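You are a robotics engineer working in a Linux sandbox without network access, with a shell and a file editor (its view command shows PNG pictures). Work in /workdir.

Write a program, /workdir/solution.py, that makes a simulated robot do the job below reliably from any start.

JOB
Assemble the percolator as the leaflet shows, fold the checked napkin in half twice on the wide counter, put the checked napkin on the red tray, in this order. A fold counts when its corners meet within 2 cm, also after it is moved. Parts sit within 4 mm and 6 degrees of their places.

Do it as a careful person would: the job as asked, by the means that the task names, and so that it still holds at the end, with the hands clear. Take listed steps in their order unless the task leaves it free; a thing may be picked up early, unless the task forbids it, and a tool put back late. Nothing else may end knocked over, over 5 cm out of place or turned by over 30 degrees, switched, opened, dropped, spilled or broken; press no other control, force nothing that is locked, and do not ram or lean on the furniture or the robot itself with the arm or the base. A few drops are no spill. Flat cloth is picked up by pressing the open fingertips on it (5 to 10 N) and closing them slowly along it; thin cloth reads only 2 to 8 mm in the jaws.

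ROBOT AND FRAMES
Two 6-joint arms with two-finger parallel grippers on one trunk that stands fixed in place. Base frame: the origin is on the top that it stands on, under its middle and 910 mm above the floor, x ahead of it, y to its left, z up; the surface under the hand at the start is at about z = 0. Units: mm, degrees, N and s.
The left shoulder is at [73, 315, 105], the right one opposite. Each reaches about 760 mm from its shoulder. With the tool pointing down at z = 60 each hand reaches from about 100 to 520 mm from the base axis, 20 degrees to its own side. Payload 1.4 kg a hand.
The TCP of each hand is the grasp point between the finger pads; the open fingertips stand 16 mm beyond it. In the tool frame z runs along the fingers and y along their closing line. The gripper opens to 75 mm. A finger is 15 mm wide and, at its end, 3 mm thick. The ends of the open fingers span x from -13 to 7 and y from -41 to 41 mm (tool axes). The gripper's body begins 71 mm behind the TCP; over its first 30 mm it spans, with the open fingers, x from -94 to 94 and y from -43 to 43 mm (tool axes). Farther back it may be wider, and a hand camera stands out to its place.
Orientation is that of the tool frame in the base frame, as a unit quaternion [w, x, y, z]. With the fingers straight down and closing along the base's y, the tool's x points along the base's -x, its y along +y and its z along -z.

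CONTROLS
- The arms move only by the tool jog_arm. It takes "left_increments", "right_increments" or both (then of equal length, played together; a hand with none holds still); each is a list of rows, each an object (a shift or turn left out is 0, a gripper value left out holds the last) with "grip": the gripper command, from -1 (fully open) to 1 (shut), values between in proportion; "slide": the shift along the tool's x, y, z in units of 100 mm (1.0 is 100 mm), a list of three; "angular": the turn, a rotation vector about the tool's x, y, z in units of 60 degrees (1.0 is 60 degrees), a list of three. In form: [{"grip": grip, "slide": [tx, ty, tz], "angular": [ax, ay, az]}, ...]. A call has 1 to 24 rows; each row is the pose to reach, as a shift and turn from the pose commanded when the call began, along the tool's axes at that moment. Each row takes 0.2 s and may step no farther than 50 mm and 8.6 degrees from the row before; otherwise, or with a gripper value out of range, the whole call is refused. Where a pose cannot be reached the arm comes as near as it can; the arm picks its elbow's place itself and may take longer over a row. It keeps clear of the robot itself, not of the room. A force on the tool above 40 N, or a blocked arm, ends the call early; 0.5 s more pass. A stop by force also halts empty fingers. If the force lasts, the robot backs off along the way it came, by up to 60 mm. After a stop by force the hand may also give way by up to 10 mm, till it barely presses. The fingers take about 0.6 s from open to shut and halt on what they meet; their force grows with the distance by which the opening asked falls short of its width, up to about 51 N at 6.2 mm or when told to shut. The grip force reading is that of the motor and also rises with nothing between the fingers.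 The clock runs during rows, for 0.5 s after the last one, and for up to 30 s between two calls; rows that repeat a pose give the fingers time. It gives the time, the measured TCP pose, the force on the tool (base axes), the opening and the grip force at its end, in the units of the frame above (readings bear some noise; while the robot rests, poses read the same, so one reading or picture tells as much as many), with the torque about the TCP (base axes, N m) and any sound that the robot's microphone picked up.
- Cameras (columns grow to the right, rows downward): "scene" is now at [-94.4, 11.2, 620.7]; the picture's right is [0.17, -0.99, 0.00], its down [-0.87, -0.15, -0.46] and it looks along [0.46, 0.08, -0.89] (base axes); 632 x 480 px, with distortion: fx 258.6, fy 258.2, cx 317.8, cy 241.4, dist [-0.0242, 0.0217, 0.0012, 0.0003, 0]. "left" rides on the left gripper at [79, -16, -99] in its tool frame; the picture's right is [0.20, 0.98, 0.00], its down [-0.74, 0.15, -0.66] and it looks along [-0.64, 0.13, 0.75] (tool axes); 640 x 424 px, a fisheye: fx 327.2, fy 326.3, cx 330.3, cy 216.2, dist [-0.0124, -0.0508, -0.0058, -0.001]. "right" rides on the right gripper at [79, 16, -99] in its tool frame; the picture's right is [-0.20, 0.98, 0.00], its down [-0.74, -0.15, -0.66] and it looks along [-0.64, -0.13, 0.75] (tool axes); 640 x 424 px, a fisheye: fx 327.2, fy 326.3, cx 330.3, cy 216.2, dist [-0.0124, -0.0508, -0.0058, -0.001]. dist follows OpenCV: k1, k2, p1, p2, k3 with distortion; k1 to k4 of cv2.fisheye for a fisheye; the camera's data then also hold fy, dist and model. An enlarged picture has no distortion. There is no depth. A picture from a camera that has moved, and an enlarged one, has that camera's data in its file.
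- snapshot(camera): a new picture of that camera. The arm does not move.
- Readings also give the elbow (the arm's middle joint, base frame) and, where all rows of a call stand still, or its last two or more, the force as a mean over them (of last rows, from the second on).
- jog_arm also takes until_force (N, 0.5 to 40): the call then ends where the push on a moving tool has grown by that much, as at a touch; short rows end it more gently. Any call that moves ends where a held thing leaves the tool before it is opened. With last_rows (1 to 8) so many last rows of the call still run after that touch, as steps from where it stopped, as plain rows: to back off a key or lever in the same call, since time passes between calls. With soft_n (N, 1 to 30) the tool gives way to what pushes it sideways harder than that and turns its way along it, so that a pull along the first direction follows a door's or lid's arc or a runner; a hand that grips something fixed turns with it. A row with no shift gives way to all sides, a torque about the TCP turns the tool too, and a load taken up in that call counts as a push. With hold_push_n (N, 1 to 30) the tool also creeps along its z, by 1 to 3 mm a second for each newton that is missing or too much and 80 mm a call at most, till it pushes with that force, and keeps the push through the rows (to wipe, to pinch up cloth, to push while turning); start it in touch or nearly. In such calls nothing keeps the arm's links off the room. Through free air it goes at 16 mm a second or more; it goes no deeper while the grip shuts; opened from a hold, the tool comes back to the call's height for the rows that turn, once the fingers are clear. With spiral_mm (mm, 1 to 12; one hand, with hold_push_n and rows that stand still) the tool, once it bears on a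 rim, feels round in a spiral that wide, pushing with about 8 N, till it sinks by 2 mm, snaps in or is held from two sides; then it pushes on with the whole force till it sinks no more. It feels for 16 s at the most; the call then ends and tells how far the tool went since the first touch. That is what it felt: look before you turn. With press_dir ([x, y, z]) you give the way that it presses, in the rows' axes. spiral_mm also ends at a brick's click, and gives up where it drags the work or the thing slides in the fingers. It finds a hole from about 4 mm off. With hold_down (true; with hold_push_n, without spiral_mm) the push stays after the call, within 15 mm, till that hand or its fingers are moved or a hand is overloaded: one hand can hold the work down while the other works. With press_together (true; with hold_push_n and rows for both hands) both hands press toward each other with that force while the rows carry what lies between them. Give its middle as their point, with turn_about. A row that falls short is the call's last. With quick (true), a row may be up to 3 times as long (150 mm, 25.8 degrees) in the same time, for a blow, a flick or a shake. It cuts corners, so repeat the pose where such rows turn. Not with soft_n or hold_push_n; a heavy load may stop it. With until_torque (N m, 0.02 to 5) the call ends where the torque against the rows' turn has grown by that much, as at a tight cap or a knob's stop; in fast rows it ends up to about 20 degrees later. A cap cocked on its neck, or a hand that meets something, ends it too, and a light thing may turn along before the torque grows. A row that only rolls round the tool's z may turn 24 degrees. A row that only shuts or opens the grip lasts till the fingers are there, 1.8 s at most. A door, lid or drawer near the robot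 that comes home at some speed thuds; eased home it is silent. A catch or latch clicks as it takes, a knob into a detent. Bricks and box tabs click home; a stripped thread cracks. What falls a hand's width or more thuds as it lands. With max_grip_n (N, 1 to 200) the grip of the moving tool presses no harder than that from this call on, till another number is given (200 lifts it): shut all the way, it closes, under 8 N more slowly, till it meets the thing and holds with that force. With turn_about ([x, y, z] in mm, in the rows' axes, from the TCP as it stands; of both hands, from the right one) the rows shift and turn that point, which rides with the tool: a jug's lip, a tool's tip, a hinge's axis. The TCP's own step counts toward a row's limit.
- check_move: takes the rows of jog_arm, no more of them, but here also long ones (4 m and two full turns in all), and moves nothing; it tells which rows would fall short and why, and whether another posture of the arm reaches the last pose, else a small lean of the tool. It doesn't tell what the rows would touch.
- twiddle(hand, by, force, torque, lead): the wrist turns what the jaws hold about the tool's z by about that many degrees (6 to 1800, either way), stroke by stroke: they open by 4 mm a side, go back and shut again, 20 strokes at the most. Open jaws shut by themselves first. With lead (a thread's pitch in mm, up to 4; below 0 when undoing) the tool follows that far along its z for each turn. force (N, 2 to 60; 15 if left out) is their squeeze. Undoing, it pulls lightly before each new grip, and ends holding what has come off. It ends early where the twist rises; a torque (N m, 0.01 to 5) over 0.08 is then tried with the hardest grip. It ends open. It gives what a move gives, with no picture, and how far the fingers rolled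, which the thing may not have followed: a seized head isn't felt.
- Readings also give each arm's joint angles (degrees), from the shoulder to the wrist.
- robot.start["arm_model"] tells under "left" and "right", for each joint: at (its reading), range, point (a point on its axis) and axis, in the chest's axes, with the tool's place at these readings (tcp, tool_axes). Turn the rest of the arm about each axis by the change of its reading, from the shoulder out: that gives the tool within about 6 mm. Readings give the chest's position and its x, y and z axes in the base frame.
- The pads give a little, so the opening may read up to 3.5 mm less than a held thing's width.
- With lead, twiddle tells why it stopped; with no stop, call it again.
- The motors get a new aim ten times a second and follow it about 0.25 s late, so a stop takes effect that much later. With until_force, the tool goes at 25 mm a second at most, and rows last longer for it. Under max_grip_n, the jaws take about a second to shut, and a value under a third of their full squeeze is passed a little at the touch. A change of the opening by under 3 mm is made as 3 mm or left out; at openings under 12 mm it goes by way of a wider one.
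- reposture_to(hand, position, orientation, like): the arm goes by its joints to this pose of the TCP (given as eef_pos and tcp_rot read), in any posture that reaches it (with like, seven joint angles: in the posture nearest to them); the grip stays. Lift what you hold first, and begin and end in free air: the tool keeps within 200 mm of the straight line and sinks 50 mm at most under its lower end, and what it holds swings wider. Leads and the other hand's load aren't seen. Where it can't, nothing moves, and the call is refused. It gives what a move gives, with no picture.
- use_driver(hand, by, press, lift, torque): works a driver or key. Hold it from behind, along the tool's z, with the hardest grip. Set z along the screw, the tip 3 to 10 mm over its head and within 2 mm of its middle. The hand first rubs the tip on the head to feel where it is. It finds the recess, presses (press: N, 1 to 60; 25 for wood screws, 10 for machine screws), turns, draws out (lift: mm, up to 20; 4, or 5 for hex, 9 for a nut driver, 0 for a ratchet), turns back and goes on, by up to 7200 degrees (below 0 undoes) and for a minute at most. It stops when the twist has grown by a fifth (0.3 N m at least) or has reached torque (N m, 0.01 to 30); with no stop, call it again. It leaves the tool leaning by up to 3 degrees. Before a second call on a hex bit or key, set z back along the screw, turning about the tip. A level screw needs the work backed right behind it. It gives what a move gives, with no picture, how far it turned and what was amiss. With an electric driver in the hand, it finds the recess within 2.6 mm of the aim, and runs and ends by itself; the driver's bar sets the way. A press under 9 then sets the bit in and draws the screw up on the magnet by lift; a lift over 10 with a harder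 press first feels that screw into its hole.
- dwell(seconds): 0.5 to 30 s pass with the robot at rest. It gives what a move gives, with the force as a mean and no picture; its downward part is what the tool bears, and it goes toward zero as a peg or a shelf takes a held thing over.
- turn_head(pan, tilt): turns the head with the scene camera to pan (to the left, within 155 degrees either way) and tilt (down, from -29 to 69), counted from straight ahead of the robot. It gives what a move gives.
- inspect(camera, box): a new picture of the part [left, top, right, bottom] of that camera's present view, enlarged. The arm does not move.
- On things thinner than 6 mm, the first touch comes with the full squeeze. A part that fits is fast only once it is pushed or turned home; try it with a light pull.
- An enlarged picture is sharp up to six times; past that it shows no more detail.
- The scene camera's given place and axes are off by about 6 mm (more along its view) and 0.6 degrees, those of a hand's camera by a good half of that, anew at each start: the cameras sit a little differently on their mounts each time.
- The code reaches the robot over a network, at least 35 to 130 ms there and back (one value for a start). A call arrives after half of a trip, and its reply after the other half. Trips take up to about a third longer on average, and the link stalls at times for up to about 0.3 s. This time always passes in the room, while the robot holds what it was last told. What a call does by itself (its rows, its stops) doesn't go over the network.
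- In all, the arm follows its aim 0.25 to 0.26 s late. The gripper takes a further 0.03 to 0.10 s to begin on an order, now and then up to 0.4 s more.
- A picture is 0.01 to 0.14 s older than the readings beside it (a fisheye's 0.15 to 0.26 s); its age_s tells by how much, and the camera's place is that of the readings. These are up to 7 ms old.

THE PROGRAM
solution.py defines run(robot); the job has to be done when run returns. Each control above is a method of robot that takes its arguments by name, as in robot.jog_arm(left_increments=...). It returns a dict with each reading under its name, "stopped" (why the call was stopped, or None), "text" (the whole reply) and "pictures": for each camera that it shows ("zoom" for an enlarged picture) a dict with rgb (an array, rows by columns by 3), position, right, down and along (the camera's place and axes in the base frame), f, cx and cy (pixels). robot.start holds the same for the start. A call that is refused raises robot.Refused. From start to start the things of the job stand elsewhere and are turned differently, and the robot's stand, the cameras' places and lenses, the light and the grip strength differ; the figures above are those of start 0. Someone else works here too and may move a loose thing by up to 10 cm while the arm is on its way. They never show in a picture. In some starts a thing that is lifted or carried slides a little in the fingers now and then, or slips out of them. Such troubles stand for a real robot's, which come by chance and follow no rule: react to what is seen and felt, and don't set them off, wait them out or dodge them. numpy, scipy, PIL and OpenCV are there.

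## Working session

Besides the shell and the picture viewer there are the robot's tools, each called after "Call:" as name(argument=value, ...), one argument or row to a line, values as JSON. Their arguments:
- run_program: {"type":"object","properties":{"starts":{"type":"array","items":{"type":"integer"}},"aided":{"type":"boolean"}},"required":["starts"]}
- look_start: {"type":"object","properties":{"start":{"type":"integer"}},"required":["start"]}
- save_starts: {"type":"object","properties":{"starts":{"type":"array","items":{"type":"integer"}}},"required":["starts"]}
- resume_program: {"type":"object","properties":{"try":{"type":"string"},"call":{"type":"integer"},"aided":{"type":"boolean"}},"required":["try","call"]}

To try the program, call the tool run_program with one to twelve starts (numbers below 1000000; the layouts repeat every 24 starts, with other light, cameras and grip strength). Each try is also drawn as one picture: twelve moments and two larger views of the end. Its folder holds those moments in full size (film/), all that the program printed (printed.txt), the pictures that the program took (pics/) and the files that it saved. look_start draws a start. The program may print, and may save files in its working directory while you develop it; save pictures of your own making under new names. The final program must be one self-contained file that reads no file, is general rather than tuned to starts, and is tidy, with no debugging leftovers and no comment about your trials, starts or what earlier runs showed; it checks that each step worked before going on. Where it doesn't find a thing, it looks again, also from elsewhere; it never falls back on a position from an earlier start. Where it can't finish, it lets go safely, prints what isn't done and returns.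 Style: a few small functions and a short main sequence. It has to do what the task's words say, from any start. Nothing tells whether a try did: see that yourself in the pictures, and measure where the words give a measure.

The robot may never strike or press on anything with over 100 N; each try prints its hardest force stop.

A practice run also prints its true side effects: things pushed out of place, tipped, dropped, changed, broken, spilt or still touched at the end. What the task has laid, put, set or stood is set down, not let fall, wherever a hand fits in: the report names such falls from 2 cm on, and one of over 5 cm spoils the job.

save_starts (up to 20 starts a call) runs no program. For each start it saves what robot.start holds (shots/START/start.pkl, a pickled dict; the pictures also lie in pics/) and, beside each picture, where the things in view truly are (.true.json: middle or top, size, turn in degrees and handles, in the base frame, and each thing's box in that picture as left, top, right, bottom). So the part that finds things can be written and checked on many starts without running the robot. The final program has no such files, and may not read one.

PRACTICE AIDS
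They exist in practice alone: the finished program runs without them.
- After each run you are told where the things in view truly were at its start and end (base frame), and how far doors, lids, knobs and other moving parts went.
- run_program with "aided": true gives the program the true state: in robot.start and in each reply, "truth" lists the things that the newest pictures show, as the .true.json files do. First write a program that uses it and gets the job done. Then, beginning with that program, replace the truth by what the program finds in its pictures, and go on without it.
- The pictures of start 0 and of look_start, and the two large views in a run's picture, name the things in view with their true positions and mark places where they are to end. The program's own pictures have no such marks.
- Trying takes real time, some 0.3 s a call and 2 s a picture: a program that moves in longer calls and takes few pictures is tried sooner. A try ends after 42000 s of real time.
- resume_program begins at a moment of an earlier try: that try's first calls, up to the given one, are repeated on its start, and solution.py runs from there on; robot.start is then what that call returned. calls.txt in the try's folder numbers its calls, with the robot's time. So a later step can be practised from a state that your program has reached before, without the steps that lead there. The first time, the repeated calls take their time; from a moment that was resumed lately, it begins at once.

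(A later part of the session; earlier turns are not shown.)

```bash
cd /workdir && ls dev dev/src && wc -l dev/src/* dev/m_k14.py dev/m_lib.py && cat dev/m_k14.py
```

```text
dev:
__pycache__
asm.py
base.py
build.py
cal.pkl
cal0.pkl
cal1.pkl
cal2.pkl
cal4.pkl
cal_0.pkl
cal_101.pkl
cal_113.pkl
cal_12.pkl
cal_125.pkl
cal_17.pkl
cal_19.pkl
cal_2.pkl
cal_28.pkl
cal_29.pkl
cal_3.pkl
cal_4.pkl
cal_41.pkl
cal_42.pkl
cal_51.pkl
cal_53.pkl
cal_75.pkl
cal_77.pkl
cal_89.pkl
cal_9.pkl
cal_90.pkl
cal_99.pkl
calls.py
cam.py
dims.py
ed.py
errs.py
fing.py
kin.py
layouts.py
lib.py
m_asm.py
m_c1.py
m_c2.py
m_f1.py
m_f2.py
m_k1.py
m_k10.py
m_k11.py
m_k12.py
m_k13.py
m_k14.py
m_k2.py
m_k3.py
m_k4.py
m_k5.py
m_k6.py
m_k7.py
m_k8.py
m_k9.py
m_lib.py
m_p1.py
m_t.py
off.py
ov.py
parts.py
play.py
pnp.pkl
pnp.py
pnp2.pkl
pnp2.py
reg.pkl
reg.py
rig.py
rings.py
src
src_ctx5
src_ctx7a
src_ctx8a
src_ctx8b
src_ctx9a
t1.py
t2.py
t3.py
t4.py
t5.py
t6.py
t7.py
tune.py
tune2.py

dev/src:
a_geometry.py
b_robot.py
c_parts.py
d_assembly.py
e_cloth_vision.py
f_folding.py
g_delivery.py
z_main.py
  192 dev/src/a_geometry.py
  272 dev/src/b_robot.py
  168 dev/src/c_parts.py
  245 dev/src/d_assembly.py
  116 dev/src/e_cloth_vision.py
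  217 dev/src/f_folding.py
  125 dev/src/g_delivery.py
   24 dev/src/z_main.py
   69 dev/m_k14.py
   52 dev/m_lib.py
 1480 total
def roll(rig, arm, way, opening):
    rows = [jog_row(inv(arm.pose) @ shift(arm.pose, way * (opening - max(width, 8)) / 2), width) for width in (*range(opening, 12, -4), 0, 0, 0)]
    try:
        if not rig.jog({arm: rows}, hold_push_n=PRESS, press_dir=downward(arm)): rig.jaws(arm, 0, 0)
    except Trouble: rig.jaws(arm, 0, 0)

def save(rig, v, t): cv2.imwrite(f's{rig.robot.n:03d}_{t}.jpg', cv2.resize(v.rgb[..., ::-1].astype(np.uint8), (632, 480)))

def outermost(rim, way):
    reach = rim @ way
    return rim[reach > reach.max() - 2].mean(0) + 2 * way
def flip(self):
    rig, napkin = self.rig, self.napkin
    A, B = rig.right, rig.left; f = napkin.forward; left = np.cross(UP, f); W = 45; C0 = napkin.C; M = np.c_[f, -left, UP]
    D, K, KF, DF = napkin.corners; d = unit(f + left); pin = K + d * PIN
    def rel(tag, *pts):
        C = nap(rig)[0]
        say(tag, str(((C - C0[0]) @ M).round().astype(int).tolist()).replace(' ', ''), *[((p - D) @ M).round().astype(int) for p in pts], '#', rig.robot.n); return C
    SB = (15, 30, 40)
    T = slanted(B, D + M @ [35, 20, 45], f, *SB)
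    rig.go({B: B.swing(B.raised(T, 220))}, width=60)
    for z in (120, 45): rig.go({B: B.raised(T, z)}); napkin.check([B], .5)
    rig.rise(B, 200); rig.park()
    T = tilted(slanted(A, pin - d * W / 2, f, 5, 0, 40), d, -4)
    rig.go({A: A.swing(A.raised(slanted(A, pin, f, 5, 0, 20), 210))}, width=W); rig.go({A: A.raised(T, 100)}); napkin.check([A], .5); rig.go({A: A.raised(T, 45)}); napkin.check([A], .5)
    rig.settle({A: shift(T, UP * 20)}, step=25); rig.push(A, PRESS, 10, hold_down=True); close(A, 'b')
    roll(rig, A, d, W); say('A', A.width, (A.tip - pin) @ M, '#', rig.robot.n); close(A, 'b')
    rig.go({A: shift(A.pose, UP * 40 + d * 8)}, step=10)
    rig.go({A: slanted(A, pin + d * 25 + UP * 65, f, 30, 0, 20)}, step=10)
    for more in range(0, 60, 12):
        rig.settle({A: slanted(A, pin + d * (55 + more * .8) + UP * (95 + more), f, 30, 0, 20)}, 4, step=10)
        grid = plane(napkin.middle - 260, napkin.middle + 260, 1, 1); view = rig.scene(napkin.middle[0] + np.array([-200, 200]), napkin.middle[1] + np.array([-100, 120]))
        rim = silhouette(layers(view, grid)); tip, far = outermost(rim, unit(left - f)), outermost(rim, d)
        ray = tip + np.arange(100)[:, None] * (view.eye - tip) / view.eye[2]
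        corner = ray[np.argmin(np.abs((far - ray) @ f - (DF - D) @ f + 4 + 0.24 * ray[:, 2]))]
        rel('lift', corner)
        if corner[2] > 42: break
    save(rig, view, 's'); keep(rig)
    T = slanted(B, corner + M @ [25, 17, -11], f, *SB); back = shift(T, -T[:3, 2] * 60)
    rig.go({B: B.swing(B.raised(back, 200))}, width=60); rig.settle({B: back}, step=25)
    rig.settle({B: T}, step=10); close(B, 'c'); rig.jaws(B, 45, 30, 15, 0, 0); close(B, 'd'); rel(f'held {B.width}', B.tip)
    pins = {A: pin - left * 6, B: D + f * 24 - left * 22}
    def through(origin, steps):
        poses = []
        for x, z, t in steps:
            points = {a: origin[a] + f * x + UP * z for a in rig.arms}
            st, room = plan_hands(points, f, {A: (35, t, 0), B: (20, t, 0)}, IN_AIR, napkin.posts)
            if room < 8: say('tight', *st.values(), room)
            poses.append({a: slanted(a, points[a], f, *st[a]) for a in points})
        rig.go({a: [P[a] for P in poses] for a in pins}, step=12); rig.settle(poses[-1])
    through(pins, [(30, 100, 20), (10, 160, 20), (0, 235, 30)]); hand(B, 'e'); rel('up', B.tip)
    save(rig, rig.scene((200, 480), napkin.middle[1] + np.array([-110, 110]), (0, 250)), 'u')
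    through(pins, [(45, 160, 10), (75, 90, 0)])
    view = B.look(); near = D + f * 155
    far = outermost(silhouette(layers(view, plane(near - 100, near + 100, 1, 1))), d); rel('far', far); keep(rig)
    move = far - f * 27 - left * 20 - pins[B]
    through({a: p + move for a, p in pins.items()}, [(-25, 60, 0), (-6, 25, -10), (0, 14, -10)]); close(B, 'g'); rel('down', B.tip)
    rig.go({a: shift(a.pose, f * 25) for a in rig.arms}, step=6, width=50); close(B, 'g'); rel('open')
    rig.go({a: [shift(a.pose, f * 12), shift(a.pose, f * 15 + UP * 40), a.raised(a.pose, 170)] for a in rig.arms}, step=12)
    napkin.look()
PIN = 30
def run(robot):
    if robot.start['t'] > 1: rig = resume(robot); napkin = Napkin(rig); quiet(napkin.look); napkin.posts = posts(rig)
    else: rig, napkin = setup(robot)
    rig.on_cloth = True; F = Folding(napkin)
    try:
        if robot.start['t'] < 1: quiet(F.fold, (16, 16), 0, 50, 26); napkin.look(); F.turn(); keep(rig)
        flip(F)
    except Trouble as t: say('FAILED', t)
```

View /workdir/pics/m.png

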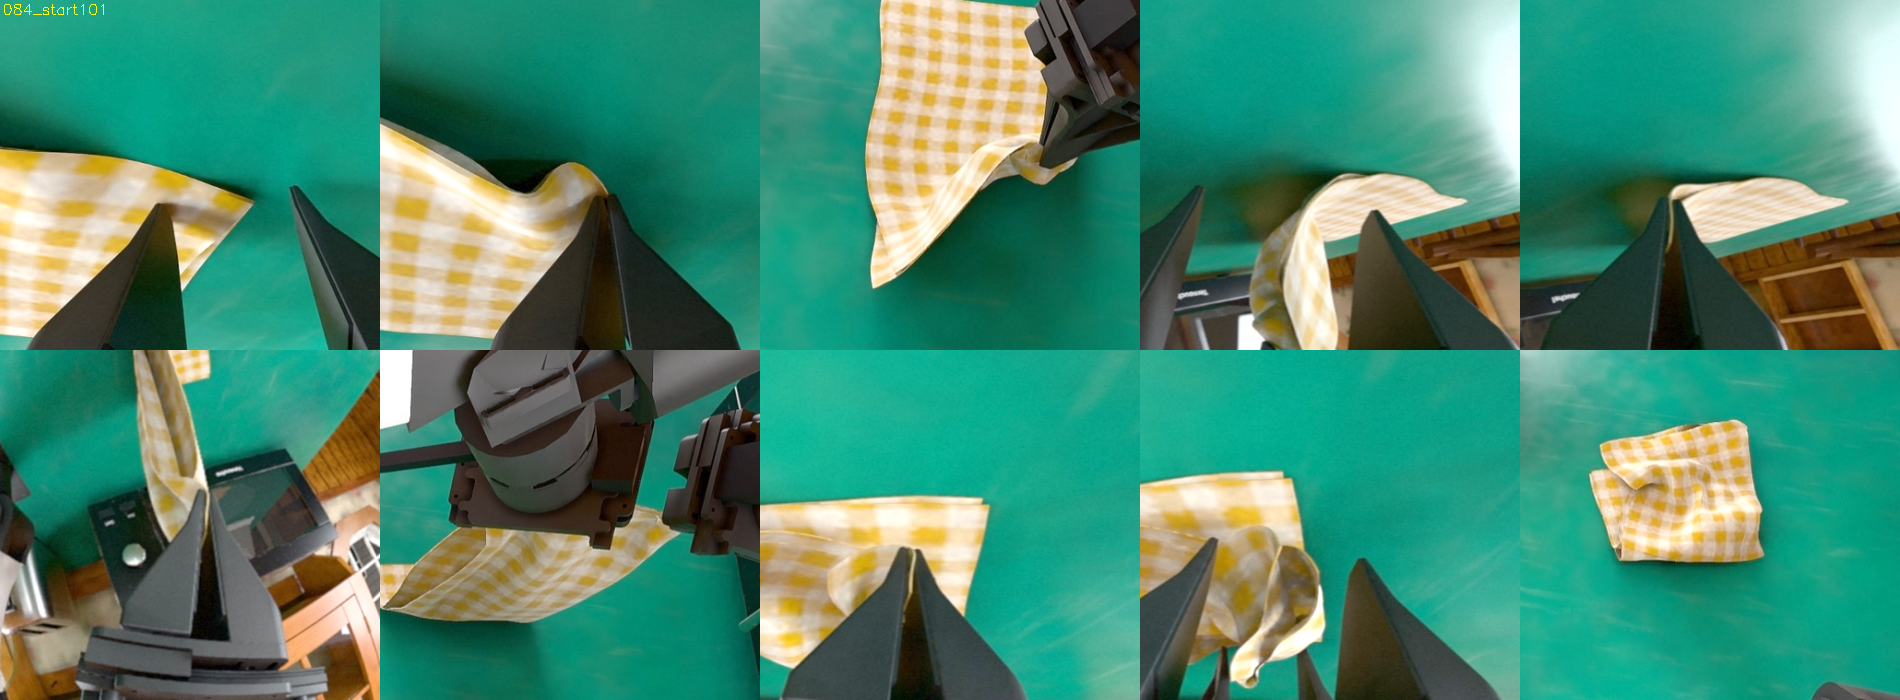

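```bash
cd /workdir && cat dev/src/b_robot.py dev/m_lib.py
```

```text
# ---------------------------------------------------------------- the robot

JOINTS = [0, 1, 3, 4, 5, 6]  # the joints that move
DRIFT = np.diag(np.r_[np.full(6, np.radians(0.15)), 2, 2, 2] ** 2)
FINGER = np.array([(x, y, z) for z, xs, ys in ((17.5, (7, -9), (-1, 3.5)), (-45, (8, -60), (-1.5, 20)))
                   for x in xs for y in ys])
FINGER_OUTLINES = [  # (y, z) of the open fingers' edges as the left camera sees them against the tool's plane x = 0
    np.array([(-53.9, -23.2), (-46.9, -4.7), (-44.4, 10.3), (-42.4, 23.3), (-40.9, 24.1),
              (-39.4, 23.3), (-36.7, 10.3), (-34.9, -4.7), (-33.7, -23.2)]),
    np.array([(27, -23.2), (30.7, -4.7), (35, 11.5), (41, 22.8), (43.2, 24.8),
              (44.7, 23.5), (46.7, 11.5), (49.7, -4.7), (57, -21.2)])]
HAND_BALLS = np.array([(-15, 22, -25, 24), (-15, -22, -25, 24), (-25, 30, -85, 30), (-25, -30, -85, 30),
                       (-44, 0, -125, 42), (30, 0, -120, 15), (80, 0, -114, 32)], float)


def read_pose(reply, side):
    w, x, y, z = reply[side + '_tcp_rot']
    return rigid(Rotation.from_quat([x, y, z, w]).as_matrix(), reply[side + '_eef_pos'])


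class Arm:
    """One arm. Its true pose is the read one with joint offsets and a shift that are learnt from pictures."""

    def __init__(self, rig, side):
        start = rig.robot.start
        model, chest = start['arm_model'][side], np.array(start['chest position'])
        self.rig, self.side, self.sign = rig, side, 1 if side == 'left' else -1
        self.zero, self.limits = np.radians(model['at'])[JOINTS], np.radians(model['range'])[JOINTS]
        self.points = np.array(model['point'])[JOINTS] + chest
        self.axes = np.array([unit(model['axis'][j]) for j in JOINTS])
        self.tool = rigid(Rotation.from_matrix(np.array(model['tool_axes']).T).as_matrix(), model['tcp'] + chest)
        self.base = self.points[0] * FLAT
        self.log = []  # dbg
        self.lens = View(start['pictures'][side])
        self.camera = inv(read_pose(start, side)) @ self.lens.pose
        self.offsets, self.bias, self.mount = np.zeros(6), np.zeros(3), np.zeros(3)
        self.cov = np.diag(np.r_[np.radians([1.5, 2, 2, 4, 3, 4]), 8, 8, 3] ** 2)

    def chain(self, q):
        """The tool's pose, its Jacobian and the joints' places at the angles q."""
        T, axes, points = np.eye(4), [], []
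        for axis, point, angle in zip(self.axes, self.points, q - self.zero):
            axes.append(T[:3, :3] @ axis)
            points.append(apply(T, point))
            R = rotvec(axis * angle)
            T = T @ rigid(R, point - R @ point)
        T = T @ self.tool
        return T, np.c_[np.cross(axes, T[:3, 3] - points), axes].T, np.array(points)

    def invert(self, T, q):
        weight = np.array([1, 1, 1, 200, 200, 200])
        for _ in range(40):
            now, J, _ = self.chain(q)
            e, J = gap(now, T) * weight, J * weight[:, None]
            if np.abs(e).max() < 0.05:
                break
            dq = np.linalg.solve(J.T @ J + 25 * np.eye(6), J.T @ e)
            q = q + dq * min(1, 0.4 / np.abs(dq).max())
        return q, np.abs(e).max() < 0.5

    def solve(self, T):
        """The joint readings for the true pose T, and the degrees they have to spare."""
        q, found = self.invert(shift(T, -self.bias), np.radians([self.bearing(T[:3, 3]), 25, 80, 70, 90, 0]))
        q = q - self.offsets
        return q, np.degrees(min(*(q - self.limits[:, 0]), *(self.limits[:, 1] - q))) if found else -99

    def update(self, reply):
        self.read, self.width = read_pose(reply, self.side), reply[self.side + '_width']
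        self.moment = np.array(reply[self.side + '_moment'])
        self.q = self.invert(self.read, np.radians(reply[self.side + '_joint angles'])[JOINTS])[0]

    @property
    def pose(self):
        return shift(self.chain(self.q + self.offsets)[0], self.bias)

    @property
    def tip(self):
        return apply(self.pose, TIP)

    def bearing(self, p):
        return heading(p - self.base)

    def raised(self, T, z):
        """The pose T with its tips at the height z, leaning outward by as much more as the joints need."""
        p = at_height(apply(T, TIP), z)
        for angle in np.arange(0, 90, 2):
            pose = tilted(shift(T, p - apply(T, TIP)), towards(self.bearing(p)), angle)
            if self.solve(pose)[1] > 3:
                return pose
        raise Trouble(f'the {self.side} hand cannot reach {np.round(p)}')

    def swing(self, goal):
        """A path to the goal that curves round the arm's base."""
        ends = [(self.bearing(T[:3, 3]), norm((T[:3, 3] - self.base)[:2]), T[2, 3]) for T in (self.pose, goal)]
        first, last = (about_z(-end[0]) @ T[:3, :3] for end, T in zip(ends, (self.pose, goal)))
        turn = turn_of(last @ first.T)
        return [rigid(about_z(a) @ rotvec(turn * i / 4) @ first, self.base + r * towards(a) + UP * z)
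                for i, (a, r, z) in enumerate(np.linspace(*ends, 5))][1:]

    def clearance(self, T, posts=()):
        """The room (mm) between the hand at T and its own arm or the posts (place, radius, top), and the hand as balls."""
        q, spare = self.solve(T)
        shoulder, elbow, *wrist = self.chain(q)[2][1:5]
        balls, radii = np.vstack([apply(T, HAND_BALLS[:, :3]), wrist]), np.r_[HAND_BALLS[:, 3], 45, 42]
        link = elbow - shoulder
        along = np.clip((balls - shoulder) @ link / (link @ link), 0, 1)
        room = [norm(balls - shoulder - along[:, None] * link) - 36]
        for place, radius, top in (*posts, (self.base, 58, 150)):
            room.append(np.hypot(np.maximum(norm((balls - place)[:, :2]) - radius, 0), np.maximum(balls[:, 2] - top, 0)))
        return np.min(room - radii) if spare > 2 else spare - 100, np.c_[balls, radii]

    def sensitivity(self, p):
        """How the place and turn of the hand at the point p depend on the offsets and the shift."""
        T, J, _ = self.chain(self.q + self.offsets)
        J[:3] += np.cross(J[3:].T, p - T[:3, 3]).T
        return np.c_[J, np.eye(6, 3)]

    def learn(self, p, error, sigma):
        """Kalman update with the seen error of the hand's place and turn at the point p."""
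        H, cov = self.sensitivity(p), self.cov + DRIFT
        gain = cov @ H.T @ np.linalg.inv(H @ cov @ H.T + np.diag(sigma) ** 2)
        step = gain @ error
        self.offsets, self.bias, self.cov = self.offsets + step[:6], self.bias + step[6:], cov - gain @ H @ cov

    def learn_height(self, p, z, sigma):
        self.learn(p, [0, 0, z - p[2], 0, 0, 0], [99, 99, sigma, 1, 1, 1])

    def look(self, points=None):
        """A picture of the hand's camera, enlarged on the points if there are any."""
        robot = self.rig.robot
        self.lens.pose = self.pose @ shift(self.camera, self.mount)
        if points is None:
            view = View(robot.snapshot(camera=self.side)['pictures'][self.side])
        else:
            view = View(robot.inspect(camera=self.side, box=self.lens.box(points))['pictures']['zoom'])
        view.pose = self.pose @ shift(inv(self.read) @ view.pose, self.mount)
        for sign in (-1, 1):
            view.hide(apply(self.pose, (FINGER + [0, self.width / 2, 0]) * [1, sign, 1]))
        return view

    def find_mount(self):
        """Work out where the camera sits from where it shows the fully open fingers."""
        view, mirror = self.look(), np.array([1, self.sign, 1])
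        grid = np.roll(plane((-75, -45), (75, 40), 0, 0.25), 1, -1) * mirror
        image = np.sqrt(np.nan_to_num(sample(view.rgb, view.pixels(apply(self.pose, grid)))))
        gy, gz = np.gradient(cv2.GaussianBlur(image, (0, 0), 1.5), axis=(0, 1))
        eye, rows, values = apply(inv(self.pose), view.eye), [], []
        for outline in FINGER_OUTLINES:
            score = 0
            for a, b in zip(outline, outline[1:]):
                t = unit(b - a)
                edge = np.sqrt(norm(gy * t[1] - gz * t[0])) - 0.5 * np.sqrt(norm(gy * t[0] + gz * t[1]))
                for i, j in np.round((np.linspace(a, b, 10)[1:-1] + [75, 45]) * 4).astype(int):
                    score = score + edge[i - 48:i + 49, j - 48:j + 49]
            seen = np.array(np.unravel_index(cv2.GaussianBlur(score, (0, 0), 1).argmax(), score.shape)) / 4 - 12
            ray = unit(np.r_[0, outline[4] + seen] * mirror - eye)
            rows.append(np.eye(3) - np.outer(ray, ray))
            values.append(rows[-1] @ (np.r_[0, outline[4]] * mirror - eye))
        A, b = np.vstack(rows), np.concatenate(values)
        move = np.linalg.solve(A.T @ A + 0.0025 * np.eye(3), A.T @ b)
        say('mount', self.side, move, np.abs(A @ move - b).max())  # dbg
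        if np.abs(A @ move - b).max() > 0.8:
            return False
        self.mount = self.mount + move
        return True


class Rig:
    """Both arms and the scene camera."""

    def __init__(self, robot):
        self.robot, self.clicked, self.on_cloth = robot, False, False
        self.arms = self.left, self.right = Arm(self, 'left'), Arm(self, 'right')
        self.lens = View(robot.start['pictures']['scene'])
        for arm in self.arms:
            arm.update(robot.start)

    def jog(self, rows, **options):
        """Play the rows, and tell whether all of them ran. Cloth that springs off the pads merely ends the call."""
        try:
            reply = self.robot.jog_arm(**{arm.side + '_increments': r for arm, r in rows.items()}, **options)
        except self.robot.Refused as refusal:
            say('REFUSED', str(refusal)[:200])  # dbg
            raise Trouble(str(refusal))
        for arm in self.arms:
            arm.update(reply)
        self.clicked |= bool(re.search('^heard.*(snap|click)', reply['text'], re.MULTILINE))
        notes = [l[:230] for l in reply['text'].split('\n') if 'reach' in l or 'leant' in l or l.startswith('heard')]  # dbg
        if reply['stopped'] or notes: say('NOTE', str(reply['stopped'])[:130], notes)  # dbg
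        if reply['stopped'] and not (self.on_cloth and 'left the tool' in reply['stopped']):
            raise Trouble(reply['stopped'])
        return not reply['stopped']

    def go(self, paths, step=40, turn=8, width=None, **options):
        """Lead the arms together through their true poses, by at most `step` mm and `turn` degrees a row."""
        arms = list(paths)
        origin = now = [arm.read for arm in arms]
        rows, stages = [], list(zip(*(path if isinstance(path, list) else [path] for path in paths.values())))
        for goals in stages:
            gaps = np.array([gap(T, arm.chain(arm.solve(goal)[0])[0]) for arm, T, goal in zip(arms, now, goals)])
            n = int(max(*norm(gaps[:, :3]) / step, *np.degrees(norm(gaps[:, 3:])) / turn)) + 1
            rows += [[nudge(T, d * (i + 1) / n) for T, d in zip(now, gaps)] for i in range(n)]
            now = rows[-1]
        while rows:
            batch = {arm: [jog_row(inv(origin[k]) @ row[k], width) for row in rows[:24]] for k, arm in enumerate(arms)}
            if self.jog(batch, **options):
                origin, rows = rows[:24][-1], rows[24:]
            else:
                passed = np.argmin([norm(gap(arms[0].pose, goals[0])) for goals in stages])
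                return self.go(dict(zip(arms, map(list, zip(*stages[passed:])))), step, turn, width, **options)

    def settle(self, goals, tolerance=1.5, **options):
        """Go to the goals, and make up for what the soft joints fall short by."""
        self.go(goals, **options)
        for _ in range(2):
            short = {arm: T for arm, T in goals.items()
                     if norm(gap(arm.pose, T) * [1, 1, 1, 100, 100, 100]) > tolerance}
            if short:
                self.go(short)

    def jaws(self, arm, *widths):
        self.jog({arm: [jog_row(np.eye(4), width) for width in widths]})

    def push(self, arm, force, rows, **options):
        """Press straight down with that force for so many rows."""
        self.jog({arm: [jog_row(np.eye(4), None)] * rows}, hold_push_n=force, press_dir=downward(arm), **options)

    def level(self, arms, force):
        """Rock the open, pressing hands till the fingertips of each bear about alike."""
        for arm in list(arms) * 8:
            axis = unit(np.cross(arm.pose[:3, 1], UP))
            excess = arm.moment @ axis / max(force * arm.width / 2000, 0.2)
            if abs(excess) > 0.4:
                arm.log.append(round(100 * arm.moment @ axis))  # dbg
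                goal = tilted(arm.pose, np.cross(UP, axis), np.clip(excess * abs(excess), -0.6, 0.6))
                self.jog({arm: [jog_row(inv(arm.pose) @ goal, None)] * 2},
                         hold_push_n=force, press_dir=downward(arm), hold_down=True)

    def touch(self, arm, z, force=3, rows=5):
        """Lower the fingertips on to a surface at the height z, and learn the hand's height from it."""
        self.push(arm, force, rows)
        corners = apply(arm.pose, lattice((-8, 6), (-arm.width / 2, arm.width / 2), [16]))
        say('  touch', arm.side, corners[:, 2].min() - z)  # dbg
        arm.learn_height(corners[corners[:, 2].argmin()], z, 0.3)

    def rise(self, arm, z):
        """Take the hand straight up to the height z, leaning it as far as that needs."""
        if arm.tip[2] < z:
            self.go({arm: [arm.raised(arm.pose, h) for h in np.linspace(arm.tip[2], z, 4)[1:]]}, step=25)

    def park(self):
        """Hold the hands high, out of the scene camera's way."""
        goals = {arm: tips_at(arm.base + [280, 0, 375], 0, 70) for arm in self.arms}
        self.go({arm: arm.swing(T) for arm, T in goals.items() if norm(gap(arm.pose, T)[:3]) > 30}, step=45)

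    def scene(self, xs, ys, zs=(0,)):
        """An enlarged picture of the scene camera that holds this region."""
        return View(self.robot.inspect(camera='scene', box=self.lens.box(lattice(xs, ys, zs)))['pictures']['zoom'])


def downward(*arms):
    """The way down in the tools' axes."""
    return unit(-sum(arm.pose[2, :3] for arm in arms)).tolist()


def jog_row(T, width):
    row = {'slide': (T[:3, 3] / 100).tolist(), 'angular': (np.degrees(turn_of(T[:3, :3])) / 60).tolist()}
    if width is not None:
        row['grip'] = float(1 - 2 * width / 75)
    return row


def nap(rig):
    t = [t for t in rig.robot.truth if t['name'] == 'checked napkin']
    return (np.array(t[0]['own_corners']), {k: v for k, v in t[0].items() if k not in ('name', 'own_corners', 'box')}) if t else (None, None)
def start_no(): return int(os.getcwd().split('start')[-1].split('_')[0])
def variant(): return start_no() // 24
def shot(rig, tag, full=False):
    v = rig.scene((110, 600), (-460, 60)); C, t = nap(rig)
    if tag != 'x': cv2.imwrite(f's{rig.robot.n:03d}_{tag}.jpg', cv2.resize(v.rgb[..., ::-1].astype(np.uint8), (632, 480)))
    if C is not None and tag == 'look': say(tag, str(C.astype(int).tolist()).replace(' ', ''), norm(C - np.roll(C, -1, 0)).round(), norm(C[:2] - C[2:]).round(), 'z', t['top_z'], '#', rig.robot.n)
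    return v
def hand(arm, tag):
    cv2.imwrite(f's{arm.rig.robot.n:03d}_{tag}.jpg', arm.look().rgb[..., ::-1].astype(np.uint8))
def keep(rig): pickle.dump(([(a.offsets, a.bias, a.mount, a.cov) for a in rig.arms], dict(rig.robot.start)), open(f'/workdir/dev/cal_{start_no()}.pkl', 'wb'))
def resume(robot):
    cal, start = pickle.load(open(f'/workdir/dev/cal_{start_no()}.pkl', 'rb')); log = Log(robot); now = log.start; log.start = start; rig = Rig(log)
    for a, c in zip(rig.arms, cal): a.offsets, a.bias, a.mount, a.cov = c; a.update(now)
    return rig
def close(arm, tag):
    v = arm.look(apply(arm.pose, lattice((-30, 50), (-60, 60), (-10, 20)))); cv2.imwrite(f's{arm.rig.robot.n:03d}_{tag}.jpg', cv2.resize(v.rgb[..., ::-1].astype(np.uint8), (632, 480)))
def run_no(): return int(os.path.basename(os.getcwd().split('_start')[0]))
def report(N):
    C, t = nap(N.rig)
    if C is None: say('look', N.middle[:2].round(), N.sides.round(), '#', N.rig.robot.n); return
    D = norm(C[:, None] - C); f = N.forward; rel = (C - C.mean(0)) @ np.c_[f, np.cross(UP, f)]
    say('look', N.middle[:2].round(), round(heading(f)), N.sides.round(), 'gaps', *[round(d) for d in D[np.triu_indices(4, 1)] if d < 200], str(rel.round().astype(int).tolist()).replace(' ', '') if D.max() < 200 else str(np.round((C[np.argsort(C[:, 2])[::-1]][[0]] * 0 + C[[2, 3] if D[1, 2] < 200 else [1, 3]] - C[[1, 0] if D[1, 2] < 200 else [0, 2]]) @ np.c_[f, np.cross(UP, f)]).astype(int).tolist()).replace(' ', '') * int(np.sort(D[0])[1] < 200), 'z', round(t['top_z']), '#', N.rig.robot.n)
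    return C
def setup(robot):
    global LID
    rig = Rig(Log(robot)); warm_up(rig); napkin = Napkin(rig); napkin.look()
    LID, keepit = POT, LID; napkin.posts = obstacles(rig); LID = keepit
    return rig, napkin
def quiet(f, *a):
    QUIET[0] = 1
    try: return f(*a)
    finally: QUIET[0] = 0
def tent(N):
    rig = N.rig; [hand(a, 't') for a in rig.arms]; C = nap(rig)[0]
    if C is None or N.C is None: return
    second = N.sides[1] < 250; pairs = [(rig.right, 3, 2), (rig.right, 0, 1)] if second else [(rig.right, 1, 2), (rig.left, 0, 3)]
    say('tent', *[f'{norm(C[j] - a.tip):.0f}-{norm(C[i] - a.tip):.0f}' for a, i, j in pairs], 'z', *[round(a.tip[2]) for a in rig.arms], '#', rig.robot.n)
def laid(N):
    rig = N.rig; close(rig.right, 'q'); C = nap(rig)[0]
    if C is not None and N.sides[1] < 250: say('laid', C.mean(0)[:2].round(), str((C - C.mean(0))[:, :2].round().astype(int).tolist()).replace(' ', ''), *[a.tip.round() for a in rig.arms])
def hung(N):
    rig = N.rig
    if N.sides[1] > 250: return
    hand(rig.right, 'h'); C = nap(rig)[0]
    if C is not None: say('hung', str((C - rig.right.tip).round().astype(int).tolist()).replace(' ', ''), round(rig.left.tip[2]))
def posts(rig):
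    global LID
    if start_no() in (3, 29, 42): return obstacles(rig)
    LID, keepit = POT, LID; p = obstacles(rig); LID = keepit; return p
```

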